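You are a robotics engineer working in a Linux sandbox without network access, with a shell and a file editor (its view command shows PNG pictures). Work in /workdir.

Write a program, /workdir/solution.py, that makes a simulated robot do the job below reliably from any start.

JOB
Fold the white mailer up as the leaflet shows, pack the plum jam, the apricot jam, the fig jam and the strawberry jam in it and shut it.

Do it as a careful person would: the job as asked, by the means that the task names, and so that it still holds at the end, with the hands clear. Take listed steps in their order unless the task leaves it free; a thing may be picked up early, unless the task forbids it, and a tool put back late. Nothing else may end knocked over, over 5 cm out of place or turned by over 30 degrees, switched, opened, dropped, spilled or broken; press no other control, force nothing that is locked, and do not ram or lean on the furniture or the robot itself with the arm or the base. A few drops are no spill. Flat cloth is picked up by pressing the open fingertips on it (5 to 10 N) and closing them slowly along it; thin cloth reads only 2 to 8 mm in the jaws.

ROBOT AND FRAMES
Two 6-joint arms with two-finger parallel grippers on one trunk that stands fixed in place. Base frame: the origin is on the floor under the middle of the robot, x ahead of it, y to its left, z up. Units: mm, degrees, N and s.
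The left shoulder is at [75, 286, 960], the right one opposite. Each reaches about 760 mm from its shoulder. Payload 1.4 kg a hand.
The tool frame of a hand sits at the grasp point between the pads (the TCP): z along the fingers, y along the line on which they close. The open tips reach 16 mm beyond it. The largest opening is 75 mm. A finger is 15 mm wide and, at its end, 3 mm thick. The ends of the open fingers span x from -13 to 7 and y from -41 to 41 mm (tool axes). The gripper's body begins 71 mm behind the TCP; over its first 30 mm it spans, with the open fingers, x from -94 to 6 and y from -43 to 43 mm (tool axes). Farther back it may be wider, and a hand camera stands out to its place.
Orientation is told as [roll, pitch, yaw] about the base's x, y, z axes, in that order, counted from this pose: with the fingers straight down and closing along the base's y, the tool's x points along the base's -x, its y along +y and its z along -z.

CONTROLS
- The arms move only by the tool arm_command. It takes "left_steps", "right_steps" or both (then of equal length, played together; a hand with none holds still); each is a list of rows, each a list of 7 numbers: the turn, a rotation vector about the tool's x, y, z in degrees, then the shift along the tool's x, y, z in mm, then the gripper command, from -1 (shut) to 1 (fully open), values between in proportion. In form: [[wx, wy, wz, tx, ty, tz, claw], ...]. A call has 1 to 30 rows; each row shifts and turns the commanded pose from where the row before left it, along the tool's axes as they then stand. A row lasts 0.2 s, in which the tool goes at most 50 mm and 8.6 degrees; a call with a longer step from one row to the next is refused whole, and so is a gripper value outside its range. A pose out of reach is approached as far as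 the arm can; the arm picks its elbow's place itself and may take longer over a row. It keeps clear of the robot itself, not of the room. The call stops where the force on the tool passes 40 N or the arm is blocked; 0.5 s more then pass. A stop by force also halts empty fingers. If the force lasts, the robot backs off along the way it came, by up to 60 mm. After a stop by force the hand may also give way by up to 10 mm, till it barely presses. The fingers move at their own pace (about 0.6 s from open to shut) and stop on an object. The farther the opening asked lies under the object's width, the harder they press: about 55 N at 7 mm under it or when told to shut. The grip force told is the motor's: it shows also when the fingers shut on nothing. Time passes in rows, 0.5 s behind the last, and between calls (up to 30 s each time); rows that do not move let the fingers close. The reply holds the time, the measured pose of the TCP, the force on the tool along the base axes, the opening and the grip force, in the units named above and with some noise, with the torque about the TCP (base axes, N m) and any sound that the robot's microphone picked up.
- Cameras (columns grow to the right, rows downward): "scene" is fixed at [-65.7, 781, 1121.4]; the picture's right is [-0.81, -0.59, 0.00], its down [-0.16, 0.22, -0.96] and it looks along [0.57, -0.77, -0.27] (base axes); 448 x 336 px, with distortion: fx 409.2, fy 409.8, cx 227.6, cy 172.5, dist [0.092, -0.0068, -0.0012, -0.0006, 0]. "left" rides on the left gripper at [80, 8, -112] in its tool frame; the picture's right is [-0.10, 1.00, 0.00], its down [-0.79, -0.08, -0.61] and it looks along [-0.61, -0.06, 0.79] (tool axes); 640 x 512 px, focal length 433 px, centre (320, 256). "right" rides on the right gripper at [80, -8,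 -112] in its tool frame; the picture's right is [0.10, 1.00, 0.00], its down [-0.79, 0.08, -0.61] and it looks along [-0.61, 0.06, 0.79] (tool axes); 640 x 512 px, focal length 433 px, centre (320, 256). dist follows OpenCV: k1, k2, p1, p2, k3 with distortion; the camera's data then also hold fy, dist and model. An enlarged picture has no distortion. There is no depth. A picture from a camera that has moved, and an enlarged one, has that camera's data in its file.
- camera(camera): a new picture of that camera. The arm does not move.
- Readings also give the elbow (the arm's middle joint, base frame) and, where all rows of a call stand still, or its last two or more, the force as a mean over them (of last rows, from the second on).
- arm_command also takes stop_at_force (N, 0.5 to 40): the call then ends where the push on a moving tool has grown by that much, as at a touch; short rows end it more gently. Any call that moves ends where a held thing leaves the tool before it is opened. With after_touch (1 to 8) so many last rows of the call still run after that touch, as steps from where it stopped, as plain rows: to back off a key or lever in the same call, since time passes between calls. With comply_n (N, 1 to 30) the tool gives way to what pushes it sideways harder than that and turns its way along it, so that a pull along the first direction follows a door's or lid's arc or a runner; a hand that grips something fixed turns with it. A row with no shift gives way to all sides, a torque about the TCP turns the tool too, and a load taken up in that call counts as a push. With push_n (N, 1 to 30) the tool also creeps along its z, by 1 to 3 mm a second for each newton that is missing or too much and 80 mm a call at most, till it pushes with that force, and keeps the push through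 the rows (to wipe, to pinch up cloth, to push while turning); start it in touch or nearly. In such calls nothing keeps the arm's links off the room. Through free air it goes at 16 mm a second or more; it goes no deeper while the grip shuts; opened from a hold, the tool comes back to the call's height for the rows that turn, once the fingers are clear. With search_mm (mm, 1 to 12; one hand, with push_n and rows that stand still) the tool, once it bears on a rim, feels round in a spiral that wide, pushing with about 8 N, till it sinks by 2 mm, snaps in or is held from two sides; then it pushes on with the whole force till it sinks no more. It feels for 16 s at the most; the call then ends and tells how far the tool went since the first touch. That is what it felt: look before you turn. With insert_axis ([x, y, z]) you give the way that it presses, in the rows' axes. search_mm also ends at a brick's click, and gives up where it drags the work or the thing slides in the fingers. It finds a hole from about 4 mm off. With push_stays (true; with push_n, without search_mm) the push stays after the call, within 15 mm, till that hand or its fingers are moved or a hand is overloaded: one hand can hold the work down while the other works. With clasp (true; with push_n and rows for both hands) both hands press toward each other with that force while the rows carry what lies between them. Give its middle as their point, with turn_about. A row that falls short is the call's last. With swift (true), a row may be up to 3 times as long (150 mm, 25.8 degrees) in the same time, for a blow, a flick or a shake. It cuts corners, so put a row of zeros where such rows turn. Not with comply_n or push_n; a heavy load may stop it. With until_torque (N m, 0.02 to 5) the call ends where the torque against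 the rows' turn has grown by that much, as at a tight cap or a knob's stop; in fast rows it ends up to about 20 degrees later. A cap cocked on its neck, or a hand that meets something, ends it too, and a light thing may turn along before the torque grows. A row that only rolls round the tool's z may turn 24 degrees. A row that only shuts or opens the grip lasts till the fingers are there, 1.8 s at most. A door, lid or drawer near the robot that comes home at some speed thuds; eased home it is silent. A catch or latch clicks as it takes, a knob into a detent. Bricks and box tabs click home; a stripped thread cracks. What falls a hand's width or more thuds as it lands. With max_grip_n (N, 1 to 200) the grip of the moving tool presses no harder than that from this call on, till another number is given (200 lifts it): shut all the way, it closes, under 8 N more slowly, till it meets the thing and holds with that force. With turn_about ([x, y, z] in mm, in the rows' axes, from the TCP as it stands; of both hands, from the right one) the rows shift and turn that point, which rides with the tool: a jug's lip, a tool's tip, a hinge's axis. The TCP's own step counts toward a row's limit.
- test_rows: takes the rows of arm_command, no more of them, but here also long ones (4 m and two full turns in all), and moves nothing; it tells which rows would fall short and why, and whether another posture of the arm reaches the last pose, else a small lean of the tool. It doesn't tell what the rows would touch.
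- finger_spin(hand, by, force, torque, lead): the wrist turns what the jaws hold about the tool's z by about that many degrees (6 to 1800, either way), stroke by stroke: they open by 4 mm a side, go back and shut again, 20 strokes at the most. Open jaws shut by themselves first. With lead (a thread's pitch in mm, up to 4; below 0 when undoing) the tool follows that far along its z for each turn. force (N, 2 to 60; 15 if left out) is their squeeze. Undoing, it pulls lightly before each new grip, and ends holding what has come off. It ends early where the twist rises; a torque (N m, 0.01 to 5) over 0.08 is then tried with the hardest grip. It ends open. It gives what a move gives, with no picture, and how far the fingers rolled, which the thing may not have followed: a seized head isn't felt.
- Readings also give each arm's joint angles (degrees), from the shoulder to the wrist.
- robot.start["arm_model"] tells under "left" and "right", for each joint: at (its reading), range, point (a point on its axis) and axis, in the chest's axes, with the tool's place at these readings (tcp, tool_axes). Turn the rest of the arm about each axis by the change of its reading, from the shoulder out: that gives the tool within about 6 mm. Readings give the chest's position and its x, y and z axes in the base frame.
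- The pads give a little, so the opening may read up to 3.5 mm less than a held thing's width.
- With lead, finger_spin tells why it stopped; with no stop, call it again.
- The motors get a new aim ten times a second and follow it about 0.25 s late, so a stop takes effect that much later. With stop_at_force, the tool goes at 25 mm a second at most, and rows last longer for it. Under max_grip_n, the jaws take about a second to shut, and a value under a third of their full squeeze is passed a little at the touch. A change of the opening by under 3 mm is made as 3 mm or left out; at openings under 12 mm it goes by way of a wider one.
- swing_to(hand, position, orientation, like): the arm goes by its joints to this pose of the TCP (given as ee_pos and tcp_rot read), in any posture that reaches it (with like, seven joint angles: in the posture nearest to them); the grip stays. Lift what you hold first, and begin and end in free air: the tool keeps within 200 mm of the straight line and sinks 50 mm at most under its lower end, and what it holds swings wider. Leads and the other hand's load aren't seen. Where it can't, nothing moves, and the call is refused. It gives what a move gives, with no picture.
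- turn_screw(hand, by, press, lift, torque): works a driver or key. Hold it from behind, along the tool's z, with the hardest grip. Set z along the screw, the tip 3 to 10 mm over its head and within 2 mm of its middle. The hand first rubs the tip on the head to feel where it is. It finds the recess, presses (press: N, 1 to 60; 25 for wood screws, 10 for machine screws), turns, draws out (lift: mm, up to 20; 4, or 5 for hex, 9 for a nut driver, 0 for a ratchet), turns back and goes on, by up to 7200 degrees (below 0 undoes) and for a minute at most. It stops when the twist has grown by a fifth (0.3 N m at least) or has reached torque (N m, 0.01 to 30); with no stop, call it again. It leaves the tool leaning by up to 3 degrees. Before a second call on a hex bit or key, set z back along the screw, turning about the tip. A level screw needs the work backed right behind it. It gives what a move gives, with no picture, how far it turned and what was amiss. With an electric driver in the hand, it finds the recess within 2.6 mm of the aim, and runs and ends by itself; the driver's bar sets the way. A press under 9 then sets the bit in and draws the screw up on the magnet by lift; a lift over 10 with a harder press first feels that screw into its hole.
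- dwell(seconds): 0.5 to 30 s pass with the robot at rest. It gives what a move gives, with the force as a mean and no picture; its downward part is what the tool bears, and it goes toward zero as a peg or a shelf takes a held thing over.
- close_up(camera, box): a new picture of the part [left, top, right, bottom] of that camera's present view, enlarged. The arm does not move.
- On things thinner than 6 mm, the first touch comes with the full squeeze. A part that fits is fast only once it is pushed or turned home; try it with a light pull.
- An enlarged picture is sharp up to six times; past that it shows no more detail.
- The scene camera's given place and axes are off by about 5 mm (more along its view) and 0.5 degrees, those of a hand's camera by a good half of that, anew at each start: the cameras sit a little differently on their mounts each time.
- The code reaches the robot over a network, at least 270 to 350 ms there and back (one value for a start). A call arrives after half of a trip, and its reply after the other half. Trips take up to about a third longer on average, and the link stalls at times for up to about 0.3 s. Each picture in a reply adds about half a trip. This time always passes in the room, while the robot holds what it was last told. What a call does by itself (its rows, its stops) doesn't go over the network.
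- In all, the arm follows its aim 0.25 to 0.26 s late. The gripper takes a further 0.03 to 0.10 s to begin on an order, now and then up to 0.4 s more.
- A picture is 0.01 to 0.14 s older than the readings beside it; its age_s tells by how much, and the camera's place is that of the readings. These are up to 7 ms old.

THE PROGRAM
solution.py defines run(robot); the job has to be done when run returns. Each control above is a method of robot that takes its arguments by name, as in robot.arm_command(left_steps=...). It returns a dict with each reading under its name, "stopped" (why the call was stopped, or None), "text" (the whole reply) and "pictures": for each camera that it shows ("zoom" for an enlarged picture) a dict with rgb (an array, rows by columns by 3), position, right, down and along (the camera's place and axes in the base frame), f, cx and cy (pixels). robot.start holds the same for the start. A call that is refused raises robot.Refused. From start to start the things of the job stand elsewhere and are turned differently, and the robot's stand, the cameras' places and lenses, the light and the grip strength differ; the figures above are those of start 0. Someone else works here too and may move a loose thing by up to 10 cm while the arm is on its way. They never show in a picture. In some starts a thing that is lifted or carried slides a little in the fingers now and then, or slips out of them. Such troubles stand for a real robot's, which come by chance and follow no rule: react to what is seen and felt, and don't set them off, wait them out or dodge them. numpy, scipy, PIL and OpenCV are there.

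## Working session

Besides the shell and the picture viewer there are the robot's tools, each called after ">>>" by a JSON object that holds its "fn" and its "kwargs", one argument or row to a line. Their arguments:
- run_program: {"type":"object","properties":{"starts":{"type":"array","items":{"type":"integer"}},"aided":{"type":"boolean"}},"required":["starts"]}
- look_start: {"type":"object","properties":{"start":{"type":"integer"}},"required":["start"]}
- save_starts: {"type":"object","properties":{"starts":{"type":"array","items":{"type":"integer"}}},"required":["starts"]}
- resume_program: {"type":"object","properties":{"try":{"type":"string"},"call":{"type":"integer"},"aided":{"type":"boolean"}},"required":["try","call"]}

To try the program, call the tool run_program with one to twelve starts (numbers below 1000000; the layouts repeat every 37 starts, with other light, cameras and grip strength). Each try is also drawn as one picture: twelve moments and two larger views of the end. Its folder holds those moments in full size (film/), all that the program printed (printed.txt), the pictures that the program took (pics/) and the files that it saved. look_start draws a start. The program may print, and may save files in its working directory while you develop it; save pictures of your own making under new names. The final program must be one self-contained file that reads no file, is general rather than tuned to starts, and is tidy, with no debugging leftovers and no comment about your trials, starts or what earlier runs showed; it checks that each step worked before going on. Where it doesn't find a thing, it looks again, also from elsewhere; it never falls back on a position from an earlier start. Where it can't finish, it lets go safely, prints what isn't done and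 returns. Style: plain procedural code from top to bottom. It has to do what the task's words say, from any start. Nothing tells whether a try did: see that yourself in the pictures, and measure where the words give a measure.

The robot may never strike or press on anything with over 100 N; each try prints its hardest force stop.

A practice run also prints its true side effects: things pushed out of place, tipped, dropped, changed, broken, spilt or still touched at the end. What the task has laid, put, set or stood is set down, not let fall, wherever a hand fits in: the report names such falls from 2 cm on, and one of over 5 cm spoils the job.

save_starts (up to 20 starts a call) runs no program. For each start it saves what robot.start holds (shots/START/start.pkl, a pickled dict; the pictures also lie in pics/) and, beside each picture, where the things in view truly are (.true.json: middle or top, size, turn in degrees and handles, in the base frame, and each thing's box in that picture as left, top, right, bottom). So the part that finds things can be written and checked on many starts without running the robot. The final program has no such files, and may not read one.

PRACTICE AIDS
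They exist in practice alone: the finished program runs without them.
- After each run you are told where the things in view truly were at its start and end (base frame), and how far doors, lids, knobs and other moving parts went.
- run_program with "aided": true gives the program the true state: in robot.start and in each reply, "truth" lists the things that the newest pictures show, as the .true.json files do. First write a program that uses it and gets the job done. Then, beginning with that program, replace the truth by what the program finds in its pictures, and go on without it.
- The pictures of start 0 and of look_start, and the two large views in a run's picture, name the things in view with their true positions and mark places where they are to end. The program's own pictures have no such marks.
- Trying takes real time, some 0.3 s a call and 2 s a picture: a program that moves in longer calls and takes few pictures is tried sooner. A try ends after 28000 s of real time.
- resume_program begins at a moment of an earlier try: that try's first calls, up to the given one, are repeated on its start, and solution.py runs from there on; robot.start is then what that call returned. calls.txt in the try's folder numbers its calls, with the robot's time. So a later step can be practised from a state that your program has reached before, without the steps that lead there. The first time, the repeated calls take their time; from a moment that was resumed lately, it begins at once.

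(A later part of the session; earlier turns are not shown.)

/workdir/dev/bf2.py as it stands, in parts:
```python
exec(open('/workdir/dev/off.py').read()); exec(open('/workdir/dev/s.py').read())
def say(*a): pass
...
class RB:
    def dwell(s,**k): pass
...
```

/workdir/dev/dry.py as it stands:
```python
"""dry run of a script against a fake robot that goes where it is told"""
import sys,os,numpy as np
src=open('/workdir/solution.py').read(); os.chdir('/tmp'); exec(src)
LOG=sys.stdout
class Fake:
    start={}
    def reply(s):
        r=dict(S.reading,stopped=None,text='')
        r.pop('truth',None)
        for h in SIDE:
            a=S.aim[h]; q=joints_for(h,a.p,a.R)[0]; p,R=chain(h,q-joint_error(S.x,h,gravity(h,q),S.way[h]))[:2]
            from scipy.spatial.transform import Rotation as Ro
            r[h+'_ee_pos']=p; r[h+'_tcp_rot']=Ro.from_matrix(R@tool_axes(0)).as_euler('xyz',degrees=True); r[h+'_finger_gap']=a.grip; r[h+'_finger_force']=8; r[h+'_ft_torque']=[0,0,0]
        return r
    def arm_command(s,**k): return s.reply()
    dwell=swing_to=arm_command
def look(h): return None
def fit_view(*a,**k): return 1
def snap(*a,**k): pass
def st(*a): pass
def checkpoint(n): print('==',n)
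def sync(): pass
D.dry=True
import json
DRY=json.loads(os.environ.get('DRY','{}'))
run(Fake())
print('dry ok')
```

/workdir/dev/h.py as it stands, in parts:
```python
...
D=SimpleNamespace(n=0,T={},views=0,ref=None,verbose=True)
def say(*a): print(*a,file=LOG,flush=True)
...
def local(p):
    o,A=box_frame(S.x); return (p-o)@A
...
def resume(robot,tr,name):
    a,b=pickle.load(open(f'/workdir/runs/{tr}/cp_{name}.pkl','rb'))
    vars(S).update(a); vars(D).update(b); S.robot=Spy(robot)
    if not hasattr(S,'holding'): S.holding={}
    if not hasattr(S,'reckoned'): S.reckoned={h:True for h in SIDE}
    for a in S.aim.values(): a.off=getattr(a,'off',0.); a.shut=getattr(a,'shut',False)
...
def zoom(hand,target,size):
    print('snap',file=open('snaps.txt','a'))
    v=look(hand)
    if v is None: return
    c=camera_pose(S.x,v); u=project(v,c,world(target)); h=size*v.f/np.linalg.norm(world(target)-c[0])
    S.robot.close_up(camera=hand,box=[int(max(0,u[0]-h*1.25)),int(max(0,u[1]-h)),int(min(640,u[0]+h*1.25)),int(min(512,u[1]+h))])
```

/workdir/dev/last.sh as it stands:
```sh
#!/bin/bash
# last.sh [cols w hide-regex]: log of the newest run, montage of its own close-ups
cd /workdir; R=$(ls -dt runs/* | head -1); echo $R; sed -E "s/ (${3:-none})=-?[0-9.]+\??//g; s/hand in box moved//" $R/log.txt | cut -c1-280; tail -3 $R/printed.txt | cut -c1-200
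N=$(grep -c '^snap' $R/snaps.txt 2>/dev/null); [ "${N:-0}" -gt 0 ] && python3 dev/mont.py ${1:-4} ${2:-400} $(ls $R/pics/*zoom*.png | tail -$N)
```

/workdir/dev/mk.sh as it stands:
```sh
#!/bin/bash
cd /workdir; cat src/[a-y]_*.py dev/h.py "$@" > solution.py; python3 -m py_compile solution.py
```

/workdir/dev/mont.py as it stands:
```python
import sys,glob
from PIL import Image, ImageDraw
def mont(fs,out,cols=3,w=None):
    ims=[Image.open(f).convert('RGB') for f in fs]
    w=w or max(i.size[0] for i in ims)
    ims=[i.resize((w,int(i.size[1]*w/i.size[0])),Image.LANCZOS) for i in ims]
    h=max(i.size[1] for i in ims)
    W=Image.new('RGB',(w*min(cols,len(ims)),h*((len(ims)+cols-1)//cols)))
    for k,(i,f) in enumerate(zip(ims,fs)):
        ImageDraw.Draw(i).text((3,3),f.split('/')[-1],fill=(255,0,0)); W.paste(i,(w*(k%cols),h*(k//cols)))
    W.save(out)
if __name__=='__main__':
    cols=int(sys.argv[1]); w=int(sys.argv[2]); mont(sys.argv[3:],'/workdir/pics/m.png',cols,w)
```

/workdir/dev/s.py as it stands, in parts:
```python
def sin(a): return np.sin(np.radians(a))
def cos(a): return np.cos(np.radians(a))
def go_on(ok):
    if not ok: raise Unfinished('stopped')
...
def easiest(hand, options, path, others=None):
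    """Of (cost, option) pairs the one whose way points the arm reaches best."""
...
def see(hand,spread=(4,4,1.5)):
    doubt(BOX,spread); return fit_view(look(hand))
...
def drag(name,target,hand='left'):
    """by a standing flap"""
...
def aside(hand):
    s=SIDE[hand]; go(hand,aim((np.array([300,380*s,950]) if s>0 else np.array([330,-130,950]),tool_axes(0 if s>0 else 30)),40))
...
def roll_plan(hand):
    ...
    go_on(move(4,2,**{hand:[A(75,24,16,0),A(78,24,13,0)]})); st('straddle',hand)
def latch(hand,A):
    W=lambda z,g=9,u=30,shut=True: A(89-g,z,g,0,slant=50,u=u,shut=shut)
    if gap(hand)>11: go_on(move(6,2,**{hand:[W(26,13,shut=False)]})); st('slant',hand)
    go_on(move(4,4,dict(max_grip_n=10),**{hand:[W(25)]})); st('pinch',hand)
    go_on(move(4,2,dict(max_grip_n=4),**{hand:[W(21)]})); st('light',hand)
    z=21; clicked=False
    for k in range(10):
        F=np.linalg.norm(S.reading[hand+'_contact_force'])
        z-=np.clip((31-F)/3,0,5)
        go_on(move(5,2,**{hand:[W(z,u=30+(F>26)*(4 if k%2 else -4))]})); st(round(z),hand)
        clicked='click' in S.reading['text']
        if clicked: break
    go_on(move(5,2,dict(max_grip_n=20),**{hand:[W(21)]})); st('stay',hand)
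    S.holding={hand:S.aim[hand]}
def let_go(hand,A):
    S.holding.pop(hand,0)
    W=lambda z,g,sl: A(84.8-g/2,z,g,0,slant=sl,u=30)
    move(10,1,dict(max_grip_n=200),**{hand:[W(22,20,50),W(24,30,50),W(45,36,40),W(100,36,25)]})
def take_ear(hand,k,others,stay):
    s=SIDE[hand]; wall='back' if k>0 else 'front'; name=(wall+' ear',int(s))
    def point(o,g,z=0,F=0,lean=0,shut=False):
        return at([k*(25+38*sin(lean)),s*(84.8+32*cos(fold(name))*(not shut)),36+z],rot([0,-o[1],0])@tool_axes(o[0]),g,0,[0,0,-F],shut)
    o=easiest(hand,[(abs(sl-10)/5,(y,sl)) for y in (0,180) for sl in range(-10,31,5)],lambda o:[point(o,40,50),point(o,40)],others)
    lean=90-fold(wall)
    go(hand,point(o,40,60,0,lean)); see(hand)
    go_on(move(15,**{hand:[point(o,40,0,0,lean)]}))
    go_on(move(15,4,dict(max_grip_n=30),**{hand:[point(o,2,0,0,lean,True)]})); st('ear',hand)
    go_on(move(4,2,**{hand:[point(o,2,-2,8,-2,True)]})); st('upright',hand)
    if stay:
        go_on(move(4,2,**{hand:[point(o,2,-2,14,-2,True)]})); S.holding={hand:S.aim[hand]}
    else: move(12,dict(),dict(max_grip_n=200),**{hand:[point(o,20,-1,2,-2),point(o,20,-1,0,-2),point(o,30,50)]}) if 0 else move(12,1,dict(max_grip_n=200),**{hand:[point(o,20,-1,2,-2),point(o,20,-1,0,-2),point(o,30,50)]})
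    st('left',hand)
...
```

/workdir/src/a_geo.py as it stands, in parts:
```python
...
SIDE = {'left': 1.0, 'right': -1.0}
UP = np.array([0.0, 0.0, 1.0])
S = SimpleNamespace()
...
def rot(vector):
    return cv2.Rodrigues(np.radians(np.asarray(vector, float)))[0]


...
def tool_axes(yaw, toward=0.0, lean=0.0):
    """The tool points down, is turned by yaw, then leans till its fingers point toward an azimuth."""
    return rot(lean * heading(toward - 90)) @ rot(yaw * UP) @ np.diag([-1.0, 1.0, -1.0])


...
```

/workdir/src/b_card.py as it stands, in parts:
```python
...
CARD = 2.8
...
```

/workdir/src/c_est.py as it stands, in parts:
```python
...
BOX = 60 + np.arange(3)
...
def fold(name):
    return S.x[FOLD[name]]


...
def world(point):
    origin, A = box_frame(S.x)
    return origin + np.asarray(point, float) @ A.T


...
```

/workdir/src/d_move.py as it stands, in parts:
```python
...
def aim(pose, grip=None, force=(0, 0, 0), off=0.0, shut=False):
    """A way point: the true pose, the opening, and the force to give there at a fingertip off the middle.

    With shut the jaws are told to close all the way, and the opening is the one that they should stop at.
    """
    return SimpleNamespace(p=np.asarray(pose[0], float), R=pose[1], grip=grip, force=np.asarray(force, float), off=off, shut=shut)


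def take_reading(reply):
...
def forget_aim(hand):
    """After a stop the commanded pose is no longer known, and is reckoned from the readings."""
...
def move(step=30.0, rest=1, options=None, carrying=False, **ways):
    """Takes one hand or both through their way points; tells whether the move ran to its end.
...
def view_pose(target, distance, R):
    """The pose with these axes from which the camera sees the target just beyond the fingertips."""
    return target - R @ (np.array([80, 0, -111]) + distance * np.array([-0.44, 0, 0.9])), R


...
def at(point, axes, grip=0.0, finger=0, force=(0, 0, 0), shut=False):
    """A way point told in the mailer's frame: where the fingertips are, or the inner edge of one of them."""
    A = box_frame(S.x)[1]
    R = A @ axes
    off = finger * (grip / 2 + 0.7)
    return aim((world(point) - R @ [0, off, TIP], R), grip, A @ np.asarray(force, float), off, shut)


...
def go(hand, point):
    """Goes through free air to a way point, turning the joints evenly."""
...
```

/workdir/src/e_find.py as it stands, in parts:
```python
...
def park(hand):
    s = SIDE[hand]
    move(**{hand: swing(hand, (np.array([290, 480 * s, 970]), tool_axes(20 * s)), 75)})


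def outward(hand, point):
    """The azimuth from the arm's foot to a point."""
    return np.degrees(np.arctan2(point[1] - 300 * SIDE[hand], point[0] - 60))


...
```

```bash
cd /workdir; dev/last.sh 1 800 'feR|feL|beR|beL' | grep -v near
```

```text
runs/068_start35
   easiest (25, -10) margin 16 room 0
324 pinch r [ 23.6 -81.8  21.3] e [-6.4  3.4 -3.7] F [-6.4 -1.3  1.2] g 8.7 22 front=87.3 iR=110.2 tR=69.9 oR=90.0 oL=89.6 back=90.8 tL=89.2 iL=111.8? wL=85.3 lid=-78.3 wR=91.2 tuck=101.2 B[431. 204.  24.]
325 light r [ 24.9 -80.4  18.9] e [-5.1  4.8 -2.1] F [-3.8  0.1  2.5] g 8.7 22 front=87.3 iR=110.1 tR=70.0 oR=90.2 oL=89.6 back=90.8 tL=89.0 iL=111.8? wL=85.3 lid=-78.3 wR=91.2 tuck=101.2 B[432. 205.  25.] tilt1 z773.0
326 16 r [ 26.3 -79.6  17.4] e [-3.7  5.6  1.4] F [-7.1  0.4  7.7] g 8.7 22 front=87.3 iR=110.3 tR=69.8 oR=90.0 oL=89.6 back=90.8 tL=88.9 iL=111.8? wL=85.3 lid=-78.3 wR=91.2 tuck=101.2 B[433. 207.  25.] tilt1 z773.0
327 11 r [ 27.9 -78.8  16.4] e [-2.1  6.4  5.4] F [-10.    0.2  11.8] g 8.7 22 front=87.3 iR=110.4 tR=69.6 oR=90.0 oL=89.6 back=90.8 tL=88.9 iL=111.8? wL=85.3 lid=-78.3 wR=91.2 tuck=101.2 B[433. 208.  26.] tilt1 z773.0
328 6 r [ 30.  -77.7  15.5] e [-0.   7.5  9.5] F [-10.2  -1.   16.1] g 9.0 23 front=87.4 iR=110.5 tR=69.6 oR=90.0 oL=89.6 back=90.8 tL=88.9 iL=111.8? wL=85.3 lid=-78.3 wR=91.2 tuck=101.2 B[434. 210.  26.] tilt1 z773.0
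329 2 r [ 30.3 -77.6  14.7] e [ 0.3  7.6 12.7] F [-13.5  -1.8  20.6] g 9.0 23 front=87.4 iR=110.2 tR=69.8 oR=90.1 oL=89.6 back=90.7 tL=88.9 iL=111.8? wL=85.3 lid=-78.3 wR=91.2 tuck=101.2 B[434. 210.  26.] tilt1 z773.0
330 0 r [ 31.4 -77.1  14.3] e [ 1.4  8.1 14.4] F [-12.9  -2.   23.1] g 9.0 22 front=87.4 iR=109.9 tR=70.2 oR=90.2 oL=89.6 back=90.7 tL=88.9 iL=111.8? wL=85.3 lid=-78.3 wR=91.2 tuck=101.2 B[434. 211.  26.] tilt1 z773.0
331 -2 r [ 35. -75.  15.] e [ 1.  10.2 16.6] F [-15.6  -2.8  23.7] g 9.0 23 front=87.4 iR=109.2 tR=70.9 oR=90.3 oL=89.6 back=90.7 tL=88.9 iL=111.8? wL=85.3 lid=-78.3 wR=91.2 tuck=101.2 B[436. 214.  27.] tilt1 z774.0
332 -2 r [ 34.  -75.4  17.1] e [ 8.   9.8 19.5] F [-4.9 -0.1 18.6] g 9.0 23 front=87.4 iR=108.4 tR=71.7 oR=89.9 oL=89.6 back=90.7 tL=88.7 iL=111.8? wL=85.3 lid=-78.3 wR=91.2 tuck=101.2 B[437. 214.  26.] tilt2 z775.0
333 -6 r [ 35.5 -75.5  14.6] e [ 5.5  9.7 20.9] F [-16.   -3.2  26.8] g 9.0 23 front=87.5 iR=104.2 tR=76.1 oR=90.4 oL=89.6 back=90.7 tL=88.7 iL=111.8? wL=85.3 lid=-78.3 wR=91.2 tuck=101.2 B[437. 214.  27.] tilt2 z775.0
334 -6 r [ 35.  -75.4  16.5] e [ 9.   9.8 22.8] F [-7.1  0.1 22.4] g 9.0 24 front=87.5 iR=102.1 tR=78.2 oR=89.7 oL=89.6 back=90.7 tL=88.6 iL=111.8? wL=85.3 lid=-78.3 wR=91.2 tuck=101.2 B[438. 214.  27.] tilt3 z776.0
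   !! 335 heard: click, click
335 -9 r [ 36.4 -75.4  14.4] e [ 6.4  9.8 23.3] F [-18.1  -3.4  28.5] g 9.0 24 front=87.8 iR=100.4 tR=79.9 oR=90.4 oL=89.6 back=90.7 tL=88.6 iL=111.8? wL=85.3 lid=-78.3 wR=91.2 tuck=101.2 B[438. 215.  27.] tilt2 z775.0
336 stay r [ 27.6 -80.1  19.9] e [-2.4  5.1 -1.1] F [-0.8  1.7 -0.7] g 9.0 22 front=88.8 iR=100.2 tR=80.1 oR=90.0 oL=89.6 back=90.7 tL=88.6 iL=111.8? wL=85.3 lid=-78.3 wR=91.2 tuck=101.2 B[433. 206.  25.]
   margin right [479.1 135.5 884.5] (array([ 47.3,  72.9,  13.8,  70.3, 100.2,  22.7]), np.float64(-35.884834344511205))
UNFINISHED the right arm cannot reach where it has to go
```

View /workdir/pics/m.png

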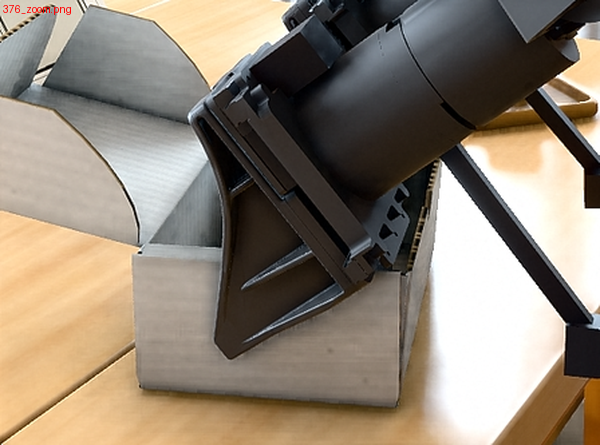

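```bash
cd /workdir; python3 - <<'E'
s=open('dev/s.py').read()
old=s[s.index("def latch("):s.index("def take_ear")]
new='''def latch(hand,A):
    W=lambda z,g=9,u=30,shut=True,F=0: A(89-g,z,g,0,(0,-F),slant=50,u=u,shut=shut)
    go_on(move(6,2,**{hand:[W(26,14,shut=False)]})); st('slant',hand)
    go_on(move(4,5,dict(max_grip_n=7),**{hand:[W(24)]})); st('pinch',hand)
    F=0; clicked=False
    for k in range(10):
        felt=np.linalg.norm(S.reading[hand+'_contact_force'])
        F+=np.clip((31-felt)*.5,0,8)
        go_on(move(5,2,**{hand:[W(18,u=30+(felt>22)*(4 if k%2 else -4),F=F)]})); st(round(F),hand)
        clicked='click' in S.reading['text']
        if clicked: break
    go_on(move(5,2,**{hand:[W(18,13,F=F*.7,shut=False)]})); st('eased',hand)
    go_on(move(5,2,dict(max_grip_n=20),**{hand:[W(22)]})); st('stay',hand)
    S.holding={hand:S.aim[hand]}
def let_go(hand,A):
    S.holding.pop(hand,0)
    W=lambda z,g,u: A(84.8-g/2,z,g,0,slant=50,u=u)
    move(10,1,dict(max_grip_n=200),**{hand:[W(22,20,30),W(24,30,30),W(45,36,15),W(100,36,-30)]})
'''
s=s.replace(old,new); open('dev/s.py','w').write(s)
E
cat > dev/e8.py <<'E'
def run(robot):
    resume(robot,'067_start35','rolls'); S.holding={}
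    take_reading(S.robot.dwell(seconds=.5)); D.n=337
    for h in SIDE: forget_aim(h)
    sync()
    try:
        B,_=roll_plan('right'); let_go('right',B); aside('right')
        A,_=roll_plan('left'); let_go('left',A); sync(); st('done'); drag('front',(400,100,20)); go('left',aim(view_pose(world([0,0,20]),260,tool_axes(0,0,10)),75)); see('left'); zoom('left',(0,0,30),170); snap(130); checkpoint('box')
    except Unfinished as e: say('UNFINISHED',e)
E
dev/mk.sh dev/s.py dev/e8.py; python3 dev/dry.py | tail -8
```

```text
   near 338 {'l body-tL': 0, 'r body-tR': 3}
   near 339 {'l body-tL': 0}
   easiest (15, 0) margin 22 room 0
   near 341 {'l body-tL': 3}
   easiest (1, 0) margin 24 room 39
drag (1, 0)
== box
dry ok
```

>>> {"fn": "resume_program", "kwargs": {
  "try": "068_start35",
  "call": 336,
  "aided": true
}}

```text
start 35: the program ran to its end; ended at 997 s after 17 calls; force stops 0; side effects: none; picture: runs/069_start35/film.png
truly, at the start (base frame, mm): white mailer middle [388.0, 149.0, 771.0], turned -86.0 degrees; plum jam middle [497.0, -108.0, 799.0], turned -120.0 degrees; white mailer inside top [392.0, 149.0, 773.0], turned -86.0 degrees; apricot jam middle [443.0, -167.0, 799.0], turned -144.0 degrees; fig jam middle [502.0, -221.0, 799.0], turned -120.0 degrees; strawberry jam middle [556.0, -162.0, 799.0], turned -144.0 degrees; white mailer front wall middle [300.0, 142.0, 771.0], turned to 0.0 degrees (shut 90.0, open 0.0); white mailer right front ear middle [309.0, 32.0, 771.0], turned to -0.0 degrees (shut 90.0, open 0.0); white mailer right inner wall middle [402.0, -40.0, 771.0], turned to 0.0 degrees (shut 90.0, open 0.0); white mailer right wall top middle [400.0, -6.0, 771.0], turned to 0.0 degrees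 (shut 90.0, open 0.0); white mailer right outer wall middle [397.0, 29.0, 771.0], turned to -0.0 degrees (shut 90.0, open 0.0); jam tray middle [499.0, -164.0, 776.0], turned -132.0 degrees; white mailer left front ear middle [293.0, 252.0, 771.0], turned to -0.0 degrees (shut 90.0, open 0.0); white mailer left outer wall middle [379.0, 268.0, 771.0], turned to -0.0 degrees (shut 90.0, open 0.0); white mailer back wall middle [477.0, 155.0, 771.0], turned to -0.0 degrees (shut 90.0, open 0.0); white mailer right back ear middle [484.0, 45.0, 771.0], turned to 0.0 degrees (shut 90.0, open 0.0)
truly, at the end (base frame, mm): white mailer middle [398.0, 90.0, 771.0], turned -70.0 degrees; plum jam middle [497.0, -108.0, 799.0], turned -120.0 degrees; white mailer inside top [402.0, 91.0, 773.0], turned -70.0 degrees; apricot jam middle [443.0, -167.0, 799.0], turned -144.0 degrees; fig jam middle [502.0, -221.0, 799.0], turned -120.0 degrees; strawberry jam middle [556.0, -162.0, 799.0], turned -144.0 degrees; white mailer front wall middle [344.0, 70.0, 803.0], turned to 89.6 degrees (shut 90.0, open 0.0); white mailer left wall top middle [370.0, 170.0, 835.0], turned to 87.4 degrees (shut 90.0, open 0.0); white mailer left front ear middle [339.0, 159.0, 802.0], turned to 89.5 degrees (shut 90.0, open 0.0); white mailer left inner wall middle [371.0, 166.0, 804.0], turned to 91.9 degrees (shut 90.0, open 0.0); white mailer left outer wall middle [368.0, 173.0, 803.0], turned to 89.6 degrees (shut 90.0, open 0.0); white mailer right wall top middle [426.0, 9.0, 835.0], turned to 78.9 degrees (shut 90.0, open 0.0); white mailer right front ear middle [396.0, -1.0, 802.0], turned to 89.5 degrees (shut 90.0, open 0.0); white mailer back wall middle [452.0, 109.0, 803.0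], turned to 90.5 degrees (shut 90.0, open 0.0); white mailer right inner wall middle [425.0, 13.0, 805.0], turned to 100.3 degrees (shut 90.0, open 0.0); white mailer right outer wall middle [428.0, 6.0, 803.0], turned to 89.7 degrees (shut 90.0, open 0.0)
truly, parts that move: white mailer front wall turns from 90 (shut) to 0 (open) degrees: 0 at the start, 0 to 89.6 on the way, 89.6 at the end; white mailer right front ear turns from 90 (shut) to 0 (open) degrees: -0 at the start, -0 to 90 on the way, 89.5 at the end; white mailer right inner wall turns from 90 (shut) to 0 (open) degrees: 0 at the start, 0 to 110.5 on the way, 100.3 at the end; white mailer right wall top turns from 90 (shut) to 0 (open) degrees: 0 at the start, 0 to 80.1 on the way, 78.9 at the end; white mailer right outer wall turns from 90 (shut) to 0 (open) degrees: -0 at the start, -0 to 90.4 on the way, 89.7 at the end; white mailer left front ear turns from 90 (shut) to 0 (open) degrees: -0 at the start, -0 to 89.5 on the way, 89.5 at the end; white mailer left outer wall turns from 90 (shut) to 0 (open) degrees: -0 at the start, -0 to 89.7 on the way, 89.6 at the end; white mailer back wall turns from 90 (shut) to 0 (open) degrees: -0 at the start, -0 to 90.8 on the way, 90.5 at the end
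```

```bash
cd /workdir; dev/last.sh 2 700 'feR|feL|beR|beL' | grep -v near
```

```text
runs/069_start35
   easiest (30, 0) margin 17 room -1
   easiest (15, 0) margin 26 room -1
341 done front=89.3 iR=100.3 tR=78.9 oR=89.7 oL=89.6 back=90.6 tL=87.4 iL=111.8? wL=85.3 lid=-78.1 wR=91.2 tuck=101.2 B[425. 202.  21.]
   easiest (1, 0) margin 24 room 38
drag (1, 0)
344 fit l 0.67  [-1.3 -2.6  0.4] box [424.4 208.9  21.5] true [425. 202.  21.]
346 grip l [-58.2 -30.3  20.2] e [-0.7 -0.3 -1.8] F [-1.9  1.6  0.5] g 2.5 12 front=89.4 iR=100.3 tR=78.9 oR=89.7 oL=89.6 back=90.6 tL=87.4 iL=111.8? wL=85.3 lid=-78.0 wR=91.2 tuck=101.2 B[425. 201.  21.]
347 dragged l [-124.  -121.9   24.2] e [-3.1 -1.1  0.2] F [-1.   1.2 -0.1] g 2.2 31 front=89.6 iR=100.3 tR=78.9 oR=89.7 oL=89.6 back=90.5 tL=87.4 iL=111.8? wL=85.3 lid=-78.0 wR=91.2 tuck=101.2 B[398.  90.  20.] tilt1 z774.0
348 off front=89.6 iR=100.3 tR=78.9 oR=89.7 oL=89.6 back=90.5 tL=87.4 iL=111.8? wL=85.3 lid=-77.8 wR=91.2 tuck=101.2 B[398.  90.  20.]
350 fit l 0.58  [-1.9  0.2  1. ] box [399.6  96.4  19.8] true [398.  90.  20.]
== checkpoint box call 353
```

View /workdir/pics/m.png

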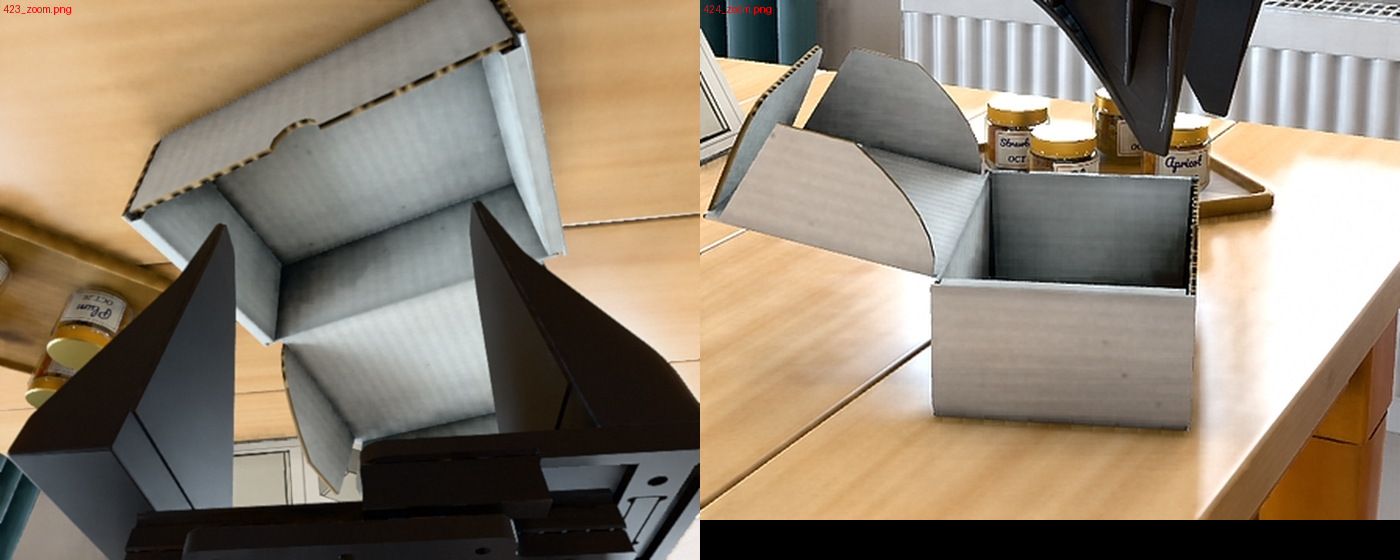

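```bash
cd /workdir; cat >> dev/s.py <<'E'

JAR_TOP=822.0
def pack_jar(xy,spot):
    hand='right'; az=outward(hand,xy)
    def pick(o,z,g,shut=False):
        R=tool_axes(az+o[1],az+o[1],o[0])
        return aim((np.array([*xy,JAR_TOP-15+z])-R@[-3,0,8],R),g,shut=shut)
    def put(o,z,g,shut=True,du=0,F=0):
        R=rot(S.x[BOX[2]]*UP)@tool_axes(0,0,o[0])
        return aim((world([spot[0]+du,spot[1],CARD+31+z])-R@[-3,0,8],R),g,[0,0,-F],shut=shut)
    du=-12*(spot[0]>0)
    o=easiest(hand,[(abs(sl-22)/4+abs(y)/15,(sl,y)) for sl in range(14,47,4) for y in (0,-20,20)],lambda o:[pick(o,70,64),put(o,75,45,du=du),put(o,0,54)])
    go(hand,pick(o,60,64))
    go_on(move(15,1,dict(max_grip_n=200),right=[pick(o,0,64)])); st('around',hand)
    go_on(move(15,3,dict(max_grip_n=35),right=[pick(o,0,44,True)])); st('grip',hand)
    go_on(move(20,0,carrying=True,right=[pick(o,75,44,True)]))
    go_on(move(30,1,carrying=True,right=[put(o,80,44,du=du)])); st('above',hand); see(hand)
    go_on(move(12,0,carrying=True,right=[put(o,70,44,du=du),put(o,6,44,du=du),put(o,4,44)])); st('low',hand)
    go_on(move(4,2,carrying=True,right=[put(o,-2,44,F=3)])); st('down',hand)
    go_on(move(15,2,right=[put(o,-1,54,False)]))
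    go_on(move(15,0,right=[put(o,60,54,False,du)])); st('off')
    say({n[:3]:local(np.array(t['centre'])).round().tolist() for n,t in D.T.items() if n.endswith(' jam') and 'goal' not in n})
E
cat > dev/e8.py <<'E'
def run(robot):
    resume(robot,'069_start35','box'); sync()
    try:
        drag('front',(400,100,52)); aside('left')
        for n,spot in (('plum',(29,32)),('strawberry',(29,-32)),('apricot',(-24,32)),('fig',(-24,-32))):
            pack_jar(np.array(D.T[n+' jam']['centre'][:2]),spot)
        zoom('right',(0,0,30),130); snap(130); checkpoint('jars')
    except Unfinished as e: say('UNFINISHED',e)
E
dev/mk.sh dev/s.py dev/e8.py; python3 dev/dry.py | grep -v "^{" | tail -18
```

```text
   easiest (22, 0) margin 21 room 36
   near 361 {'r tray': 1}
   near 362 {'r tray': -9}
   near 363 {'r tray': -9}
   easiest (22, 0) margin 19 room 36
   near 370 {'r tray': 1}
   near 371 {'r tray': -9}
   near 372 {'r tray': -9}
   easiest (22, 0) margin 41 room 36
   near 379 {'r tray': 1}
   near 380 {'r tray': -9}
   near 381 {'r tray': -9}
   easiest (22, 0) margin 41 room 36
   near 388 {'r tray': 1}
   near 389 {'r tray': -9}
   near 390 {'r tray': -9}
== jars
dry ok
```

>>> {"fn": "resume_program", "kwargs": {
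  "try": "069_start35",
  "call": 353,
  "aided": true
}}

```text
start 35: the program ran to its end; ended at 1004 s after 3 calls; force stops 0; side effects: none; picture: runs/070_start35/film.png
truly, at the start (base frame, mm): white mailer middle [388.0, 149.0, 771.0], turned -86.0 degrees; plum jam middle [497.0, -108.0, 799.0], turned -120.0 degrees; white mailer inside top [392.0, 149.0, 773.0], turned -86.0 degrees; apricot jam middle [443.0, -167.0, 799.0], turned -144.0 degrees; fig jam middle [502.0, -221.0, 799.0], turned -120.0 degrees; strawberry jam middle [556.0, -162.0, 799.0], turned -144.0 degrees; white mailer front wall middle [300.0, 142.0, 771.0], turned to 0.0 degrees (shut 90.0, open 0.0); white mailer right front ear middle [309.0, 32.0, 771.0], turned to -0.0 degrees (shut 90.0, open 0.0); white mailer right inner wall middle [402.0, -40.0, 771.0], turned to 0.0 degrees (shut 90.0, open 0.0); white mailer right wall top middle [400.0, -6.0, 771.0], turned to 0.0 degrees (shut 90.0, open 0.0); white mailer right outer wall middle [397.0, 29.0, 771.0], turned to -0.0 degrees (shut 90.0, open 0.0); jam tray middle [499.0, -164.0, 776.0], turned -132.0 degrees; white mailer left front ear middle [293.0, 252.0, 771.0], turned to -0.0 degrees (shut 90.0, open 0.0); white mailer left outer wall middle [379.0, 268.0, 771.0], turned to -0.0 degrees (shut 90.0, open 0.0); white mailer back wall middle [477.0, 155.0, 771.0], turned to -0.0 degrees (shut 90.0, open 0.0); white mailer right back ear middle [484.0, 45.0, 771.0], turned to 0.0 degrees (shut 90.0, open 0.0)
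truly, at the end (base frame, mm): white mailer middle [398.0, 90.0, 771.0], turned -70.0 degrees; plum jam middle [497.0, -108.0, 799.0], turned -120.0 degrees; white mailer inside top [402.0, 91.0, 773.0], turned -70.0 degrees; apricot jam middle [443.0, -167.0, 799.0], turned -144.0 degrees; fig jam middle [502.0, -221.0, 799.0], turned -120.0 degrees; strawberry jam middle [556.0, -162.0, 799.0], turned -144.0 degrees; white mailer front wall middle [344.0, 70.0, 803.0], turned to 89.6 degrees (shut 90.0, open 0.0); white mailer right front ear middle [396.0, -1.0, 802.0], turned to 89.5 degrees (shut 90.0, open 0.0); white mailer right wall top middle [426.0, 9.0, 835.0], turned to 78.9 degrees (shut 90.0, open 0.0); white mailer right inner wall middle [425.0, 13.0, 805.0], turned to 100.3 degrees (shut 90.0, open 0.0); white mailer right outer wall middle [428.0, 6.0, 803.0], turned to 89.7 degrees (shut 90.0, open 0.0); white mailer right back ear middle [456.0, 20.0, 801.0], turned to 89.5 degrees (shut 90.0, open 0.0); white mailer back wall middle [452.0, 109.0, 803.0], turned to 90.5 degrees (shut 90.0, open 0.0); white mailer left wall top middle [370.0, 170.0, 835.0], turned to 87.4 degrees (shut 90.0, open 0.0); white mailer left inner wall middle [371.0, 166.0, 804.0], turned to 91.9 degrees (shut 90.0, open 0.0); white mailer left outer wall middle [368.0, 173.0, 803.0], turned to 89.6 degrees (shut 90.0, open 0.0)
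truly, parts that move: white mailer front wall turns from 90 (shut) to 0 (open) degrees: 0 at the start, 0 to 89.6 on the way, 89.6 at the end; white mailer right front ear turns from 90 (shut) to 0 (open) degrees: -0 at the start, -0 to 89.6 on the way, 89.5 at the end; white mailer right inner wall turns from 90 (shut) to 0 (open) degrees: 0 at the start, 0 to 100.3 on the way, 100.3 at the end; white mailer right wall top turns from 90 (shut) to 0 (open) degrees: 0 at the start, 0 to 80.1 on the way, 78.9 at the end; white mailer right outer wall turns from 90 (shut) to 0 (open) degrees: -0 at the start, -0 to 90 on the way, 89.7 at the end; white mailer left front ear turns from 90 (shut) to 0 (open) degrees: -0 at the start, -0 to 89.5 on the way, 89.5 at the end; white mailer left outer wall turns from 90 (shut) to 0 (open) degrees: -0 at the start, -0 to 89.6 on the way, 89.6 at the end; white mailer back wall turns from 90 (shut) to 0 (open) degrees: -0 at the start, -0 to 90.7 on the way, 90.5 at the end
```

```bash
cd /workdir; dev/last.sh 2 700 'feR|feL|beR|beL|iR|tR|oR|oL|tL|iL|wL|wR|lid|tuck|front|back' | grep -v near
```

```text
runs/070_start35
   easiest (1, 0) margin 17 room 38
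drag (1, 0)
355 fit l 0.66  [ 1.2 -0.2  0.1] box [398.5  96.3  19.9] true [398.  90.  20.]
   !! 356 left hand out of reach, approached as far as the arm can: row 3 (row 3: the arm would meet the other arm; short by 14.0 mm and 0.0 degrees)
UNFINISHED stopped
```

View /workdir/pics/m.png

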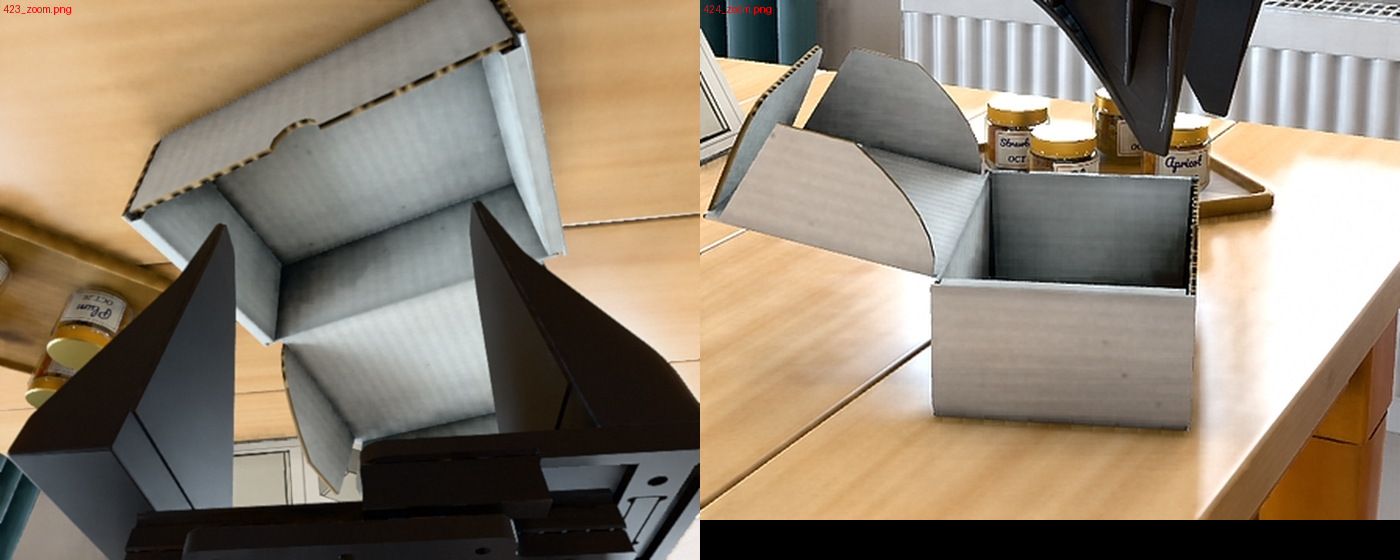

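```bash
cd /workdir; sed -i 's|^N=\$(grep|python3 -c "from PIL import Image; Image.new(\\"RGB\\",(28,28)).save(\\"pics/m.png\\")"; N=$(grep|' dev/last.sh; cat >> dev/s.py <<'E'
def shut_lid(hand='left'):
    H=np.array([57.5,64.5]); e=lambda a: np.array([cos(a),sin(a)])
    def P(o,tip,tau,g,F=(0,0)):
        flip,slant,v=o
        return at([tip[0],v,tip[1]],rot([0,tau,0])@rot([slant,0,0])@tool_axes(90*flip),g,-flip,[F[0],0,F[1]])
    def hook(o,a,out=0,k=24): return P(o,H+110.5*e(a)+(2+out)*e(-40)+k*e(230),40,75,1.5*e(140))
    def push(o,a,r,tau,g=75,F=2,out=0): return P(o,H+r*e(a)+(1.4+out)*e(a-90),tau,g,F*e(a+90))
    def cage(o,a,tuck):
        A=H+72*e(a)+1.4*e(a-90); B=H+110.5*e(a)+29*e(tuck)+1.4*e(tuck-90); d=B-A
        return P(o,A,np.degrees(np.arctan2(d[1],-d[0])),np.hypot(*d),2*e(a+90))
    a0=90+fold('lid')
    keys=lambda o:[hook(o,a0,12,-50),hook(o,a0,12),hook(o,50),push(o,90,80,25),push(o,125,72,5),cage(o,152,266),push(o,180,95,-8)]
    o=easiest(hand,[(abs(sl)/5+abs(v)/20,(f,sl,v)) for f in (1,-1) for sl in range(-40,41,8) for v in (-20,0,20)],keys)
    go(hand,hook(o,a0,12,-60)); see(hand)
    go_on(move(15,**{hand:[hook(o,a0,14),hook(o,a0)]})); st('hook',hand)
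    go_on(move(12,**{hand:[hook(o,a) for a in np.linspace(a0,50,5)]})); st(50,hand)
    go_on(move(12,**{hand:[push(o,a,r,t) for a,r,t in ((60,88,38),(75,86,32),(90,82,25))]})); st(90,hand); snap(120,(0,0,90))
    go_on(move(10,**{hand:[push(o,a,r,t) for a,r,t in ((105,78,16),(120,74,6),(132,72,-4))]})); st(132,hand); snap(120,(0,0,90))
    go_on(move(6,3,**{hand:[cage(o,136,255),cage(o,142,262)]})); st(142,hand); snap(120,(0,0,90))
    go_on(move(6,2,**{hand:[cage(o,150,266),cage(o,158,267)]})); st(158,hand); snap(120,(0,0,90))
    go_on(move(8,2,**{hand:[push(o,160,74,-15,70,3),push(o,168,85,-10,75,4),push(o,175,92,-8,75,6)]})); st(175,hand)
    go_on(move(8,3,**{hand:[push(o,181,95,-8,75,12)]})); st(181,hand); snap(120,(0,0,90))
    go_on(move(10,1,**{hand:[push(o,180,95,-8,75,0,10),push(o,180,95,-8,75,0,70)]})); S.robot.dwell(seconds=3); st('off',hand); snap(120,(0,0,90))
E
cat > dev/e8.py <<'E'
def run(robot):
    resume(robot,'069_start35','box'); sync()
    try:
        park('right'); drag('front',(400,100,52)); aside('left')
        for n,spot in (('plum',(29,32)),('strawberry',(29,-32)),('apricot',(-24,32)),('fig',(-24,-32))):
            pack_jar(np.array(D.T[n+' jam']['centre'][:2]),spot)
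        zoom('right',(0,0,30),130); park('right'); checkpoint('jars'); shut_lid(); checkpoint('shut')
    except Unfinished as e: say('UNFINISHED',e)
E
dev/mk.sh dev/s.py dev/e8.py; python3 dev/dry.py | grep -v "^{" | tail -12
```

```text
   easiest (22, 0) margin 41 room 36
   near 380 {'r tray': 1}
   near 381 {'r tray': -9}
   near 382 {'r tray': -9}
   easiest (22, 0) margin 41 room 36
   near 389 {'r tray': 1}
   near 390 {'r tray': -9}
   near 391 {'r tray': -9}
== jars
   easiest (-1, -40, 0) margin 27 room 11
== shut
dry ok
```

>>> {"fn": "resume_program", "kwargs": {
  "try": "069_start35",
  "call": 353,
  "aided": true
}}

```text
start 35: the program ran to its end; ended at 1159 s after 70 calls; force stops 0; side effects: none; picture: runs/071_start35/film.png
truly, at the start (base frame, mm): white mailer middle [388.0, 149.0, 771.0], turned -86.0 degrees; plum jam middle [497.0, -108.0, 799.0], turned -120.0 degrees; white mailer inside top [392.0, 149.0, 773.0], turned -86.0 degrees; apricot jam middle [443.0, -167.0, 799.0], turned -144.0 degrees; fig jam middle [502.0, -221.0, 799.0], turned -120.0 degrees; strawberry jam middle [556.0, -162.0, 799.0], turned -144.0 degrees; white mailer front wall middle [300.0, 142.0, 771.0], turned to 0.0 degrees (shut 90.0, open 0.0); white mailer right front ear middle [309.0, 32.0, 771.0], turned to -0.0 degrees (shut 90.0, open 0.0); white mailer right inner wall middle [402.0, -40.0, 771.0], turned to 0.0 degrees (shut 90.0, open 0.0); white mailer right wall top middle [400.0, -6.0, 771.0], turned to 0.0 degrees (shut 90.0, open 0.0); white mailer right outer wall middle [397.0, 29.0, 771.0], turned to -0.0 degrees (shut 90.0, open 0.0); jam tray middle [499.0, -164.0, 776.0], turned -132.0 degrees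; white mailer left front ear middle [293.0, 252.0, 771.0], turned to -0.0 degrees (shut 90.0, open 0.0); white mailer left outer wall middle [379.0, 268.0, 771.0], turned to -0.0 degrees (shut 90.0, open 0.0); white mailer back wall middle [477.0, 155.0, 771.0], turned to -0.0 degrees (shut 90.0, open 0.0); white mailer right back ear middle [484.0, 45.0, 771.0], turned to 0.0 degrees (shut 90.0, open 0.0)
truly, at the end (base frame, mm): white mailer middle [400.0, 93.0, 771.0], turned -38.0 degrees; white mailer tuck flap middle [378.0, 66.0, 895.0], turned to 102.6 degrees (shut 90.0, open 0.0); white mailer lid middle [411.0, 108.0, 876.0], turned to 40.9 degrees (shut 90.0, open 0.0); white mailer left lid wing middle [339.0, 143.0, 861.0], turned to 88.0 degrees (shut 90.0, open 0.0); white mailer front wall middle [364.0, 48.0, 803.0], turned to 89.4 degrees (shut 90.0, open 0.0); white mailer right lid wing middle [460.0, 47.0, 861.0], turned to 90.8 degrees (shut 90.0, open 0.0); white mailer left wall top middle [333.0, 146.0, 835.0], turned to 87.2 degrees (shut 90.0, open 0.0); white mailer left outer wall middle [330.0, 148.0, 803.0], turned to 89.6 degrees (shut 90.0, open 0.0); white mailer right outer wall middle [469.0, 38.0, 803.0], turned to 89.7 degrees (shut 90.0, open 0.0); white mailer back wall middle [435.0, 138.0, 803.0], turned to 91.1 degrees (shut 90.0, open 0.0); jam tray middle [499.0, -164.0, 776.0], turned -132.0 degrees
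truly, parts that move: white mailer front wall turns from 90 (shut) to 0 (open) degrees: 0 at the start, 0 to 89.8 on the way, 89.4 at the end; white mailer right front ear turns from 90 (shut) to 0 (open) degrees: -0 at the start, -0 to 89.5 on the way, 89.5 at the end; white mailer right inner wall turns from 90 (shut) to 0 (open) degrees: 0 at the start, 0 to 100.4 on the way, 100.4 at the end; white mailer right wall top turns from 90 (shut) to 0 (open) degrees: 0 at the start, 0 to 78.9 on the way, 78.7 at the end; white mailer right outer wall turns from 90 (shut) to 0 (open) degrees: -0 at the start, -0 to 89.7 on the way, 89.7 at the end; white mailer left front ear turns from 90 (shut) to 0 (open) degrees: -0 at the start, -0 to 89.5 on the way, 89.5 at the end; white mailer left outer wall turns from 90 (shut) to 0 (open) degrees: -0 at the start, -0 to 89.6 on the way, 89.6 at the end; white mailer back wall turns from 90 (shut) to 0 (open) degrees: -0 at the start, -0 to 91.2 on the way, 91.1 at the end
```

```bash
cd /workdir; dev/last.sh 4 400 'feR|feL|beR|beL|iR|tR|oR|oL|tL|iL|front|back' | grep -v near
```

```text
runs/071_start35
   easiest (1, 0) margin 17 room 38
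drag (1, 0)
356 fit l 0.68  [ 1.5 -0.1  0.3] box [398.3  96.1  20. ] true [398.  90.  20.]
358 grip l [-58.5 -31.6  20. ] e [-1.  -1.6 -2. ] F [ 0.3 -1.2  0.6] g 2.2 49 wL=85.3? lid=-77.8? wR=91.2? tuck=101.2? B[398.  88.  20.]
359 dragged l [-31.3 -54.   24.1] e [-1.4 -1.2  0.1] F [0.  0.  0.3] g 2.2 31 wL=85.3? lid=-77.8? wR=91.2? tuck=101.2? B[400.  91.  51.] tilt1 z776.0
360 off wL=85.3? lid=-77.8? wR=91.2? tuck=101.2? B[399.  92.  51.]
   easiest (22, 0) margin 23 room 36
363 around r [ -97.4 -202.9   28.2] e [ 0.9  2.9 -0.3] F [0.  0.1 0.1] g 64.1 0 wL=85.2 lid=-77.4? wR=91.2 tuck=101.2? B[399.  92.  51.]
364 grip r [ -97.4 -203.    27.3] e [ 1.   2.8 -1.2] F [-2.9  1.4  0.8] g 44.0 32 wL=85.2 lid=-77.4? wR=91.2 tuck=101.2? B[399.  92.  51.]
366 above r [ 16.8  33.5 104.9] e [-0.5  1.5 -0.3] F [-4.6  1.  -2. ] g 44.0 32 wL=85.2 lid=-77.4 wR=91.2? tuck=101.2 B[399.  92.  51.]
367 fit r 0.65  [-2.3 -1.1  1.7] box [400.5 100.5  51.9] true [399.  92.  51.]
368 low r [28.4 32.5 29.9] e [-0.8  0.5  0.6] F [-4.4  0.6 -0.5] g 44.0 32 wL=85.2 lid=-77.4 wR=91.2? tuck=101.2? B[399.  94.  50.]
369 down r [27.3 32.6 27.1] e [-1.9  0.6  3.9] F [-1.6 -0.  12.7] g 44.0 32 wL=85.2 lid=-77.4 wR=91.2? tuck=101.2? B[399.  94.  50.]
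371 off wL=82.6 lid=-79.3 wR=91.2? tuck=101.2? B[399.  94.  50.]
{'plu': [27.0, 27.0, 26.0], 'apr': [-184.0, -199.0, 29.0], 'fig': [-190.0, -278.0, 29.0], 'str': [-110.0, -284.0, 29.0]}
   easiest (22, 0) margin 18 room 36
373 around r [-112.2 -285.2   28.2] e [-2.  -0.7 -0.3] F [ 0.2  0.  -0.2] g 63.8 0 wL=82.6 lid=-79.3? wR=91.2? tuck=101.2 B[399.  94.  50.]
374 grip r [-110.8 -284.3   27.7] e [-0.6  0.2 -0.7] F [-1.6  3.  -1.2] g 43.4 33 wL=82.6 lid=-79.3? wR=91.2? tuck=101.2 B[399.  94.  50.]
376 above r [ 16.2 -30.5 105.4] e [-1.   1.5  0.1] F [-1.3  1.4 -1.6] g 43.4 33 wL=82.6? lid=-79.3 wR=91.2 tuck=101.2? B[399.  94.  50.]
377 fit r 0.64  [-0.1 -1.1  1.2] box [399.9 101.6  51.1] true [399.  94.  50.]
378 low r [ 28.5 -30.4  30.2] e [-0.7  1.6  0.9] F [-5.2  0.1 -1.3] g 43.4 32 wL=82.6? lid=-79.3 wR=91.2 tuck=101.2? B[401.  94.  51.]
379 down r [ 26.6 -30.3  26.6] e [-2.6  1.7  3.4] F [-1.8  0.2 11.8] g 43.4 32 wL=82.6? lid=-79.3 wR=91.2 tuck=101.2? B[401.  94.  51.]
381 off wL=82.6? lid=-79.7 wR=90.8 tuck=101.2? B[401.  94.  51.]
{'plu': [28.0, 26.0, 26.0], 'apr': [-182.0, -202.0, 29.0], 'fig': [-187.0, -282.0, 29.0], 'str': [26.0, -37.0, 26.0]}
   easiest (22, 0) margin 41 room 36
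383 around r [-183.8 -203.9   28.9] e [-2.  -1.5  0.4] F [ 0.3 -0.2  0.8] g 63.8 0 wL=82.6 lid=-79.7? wR=90.8? tuck=101.2 B[401.  94.  51.]
384 grip r [-183.  -203.2   27.7] e [-1.2 -0.8 -0.7] F [0.7 0.6 4.9] g 44.0 32 wL=82.6 lid=-79.7? wR=90.8? tuck=101.2 B[401.  94.  51.]
386 above r [-26.2  29.6 106.4] e [-2.5 -2.4  1.1] F [-3.7  0.4 -1.7] g 44.0 32 wL=82.6 lid=-79.7? wR=90.8? tuck=101.2? B[401.  94.  51.]
387 fit r 0.74  [-0.4 -0.8  0.5] box [399.6 102.6  51.6] true [401.  94.  51.]
388 low r [-26.6  31.7  29.7] e [-2.9 -0.3  0.4] F [ 0.3 -0.1 -0.4] g 44.0 32 wL=82.6? lid=-79.7? wR=90.8? tuck=101.2? B[401.  94.  51.]
389 down r [-27.6  31.8  26.2] e [-3.8 -0.2  2.9] F [-1.3 -0.6 13.7] g 44.0 32 wL=82.6? lid=-79.7? wR=90.8? tuck=101.2? B[401.  94.  51.]
391 off wL=82.6? lid=-79.7? wR=90.8? tuck=101.2? B[401.  94.  51.]
{'plu': [28.0, 25.0, 26.0], 'apr': [-28.0, 25.0, 26.0], 'fig': [-190.0, -281.0, 29.0], 'str': [25.0, -38.0, 26.0]}
   easiest (22, 0) margin 40 room 36
393 around r [-191.5 -280.9   30.1] e [-1.8  0.6  1.6] F [-0.7 -0.2  0.8] g 64.4 0 wL=82.6 lid=-79.7? wR=90.8? tuck=101.2 B[401.  94.  51.]
394 grip r [-191.1 -281.2   28.7] e [-1.5  0.3  0.2] F [ 0.6 -0.9  5.3] g 43.4 33 wL=82.6 lid=-79.7? wR=90.8? tuck=101.2 B[401.  94.  51.]
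396 above r [-25.8 -30.6 107. ] e [-2.   1.4  1.8] F [-3.9 -0.1 -1.2] g 43.4 33 wL=82.6? lid=-79.7? wR=90.8? tuck=101.2? B[401.  94.  51.]
397 fit r 0.72  [-0.1  1.6  0.6] box [400.7 101.8  51.7] true [401.  94.  51.]
398 low r [-26.7 -30.9  30.2] e [-3.   1.1  0.9] F [-0.8  1.2 -0.6] g 43.4 33 wL=82.6? lid=-79.7? wR=90.8? tuck=101.2? B[401.  94.  51.]
399 down r [-26.9 -30.4  26.8] e [-3.2  1.6  3.6] F [-1.8  0.6 14.3] g 43.4 33 wL=82.6? lid=-79.7? wR=90.8? tuck=101.2? B[401.  94.  51.]
401 off wL=82.6? lid=-79.7? wR=90.8? tuck=101.2? B[401.  94.  51.]
{'plu': [28.0, 27.0, 26.0], 'apr': [-28.0, 26.0, 26.0], 'fig': [-27.0, -37.0, 26.0], 'str': [25.0, -36.0, 26.0]}
== checkpoint jars call 405
   easiest (-1, -40, 0) margin 26 room 12
407 fit l 0.67  [-1.7 -2.4  3.3] box [400.  104.1  51.6] true [401.  94.  51.]
408 hook l [116.9   0.2  93.9] e [-5.1  0.2 -0.3] F [ 2.4 -1.4 -0.8] g 75.0 0 wL=82.6 lid=-77.4 wR=90.8 tuck=101.2 B[401.  94.  51.]
409 50 l [ 80.6   2.  154.2] e [-4.8  2.   0.2] F [ 2.6 -1.6 -0.5] g 75.0 0 wL=82.6 lid=-39.9 wR=90.8 tuck=101.2 B[401.  94.  51.]
410 90 l [ 18.1   3.5 162.4] e [-6.2  3.5 -0.3] F [ 2.4 -1.1  0.4] g 75.0 0 wL=82.6 lid=2.0 wR=90.8 tuck=101.2 B[401.  94.  51.]
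412 132 l [-32.4   3.9 113.7] e [-4.6  3.9 -2.6] F [0.1 0.3 1.6] g 75.0 0 wL=88.0 lid=44.1 wR=90.8 tuck=101.2 B[401.  94.  51.]
414 142 l [-23.8   3.3 102.6] e [-6.5  3.3 -4.3] F [0.3 1.2 3. ] g 37.0 1 wL=88.3 lid=55.6 wR=90.8 tuck=122.0 B[400.  94.  51.]
416 158 l [-29.3   3.1  83.9] e [-0.3  3.1 -0.7] F [-2.2  5.3  9.8] g 40.9 4 wL=88.5 lid=67.2 wR=90.8 tuck=116.9 B[400.  94.  51.]
418 175 l [-73.3  11.8  59.7] e [-1.4 11.8 -8.9] F [ 1.8 -0.1  2.4] g 73.4 1 wL=89.0 lid=90.6 wR=90.8 tuck=98.7 B[400.  93.  52.]
419 181 l [-71.1  14.3  51.1] e [ 4.3 14.3 -7.8] F [-3.5  8.6 25. ] g 73.4 0 wL=89.1 lid=91.5 wR=90.8 tuck=97.8 B[400.  93.  52.]
422 off l [-74.6   0.9 130.6] e [0.8 0.9 0. ] F [ 0.2 -0.5 -1.8] g 73.4 0 wL=88.0 lid=40.9 wR=90.8 tuck=102.6 B[400.  93.  52.]
== checkpoint shut call 423
```

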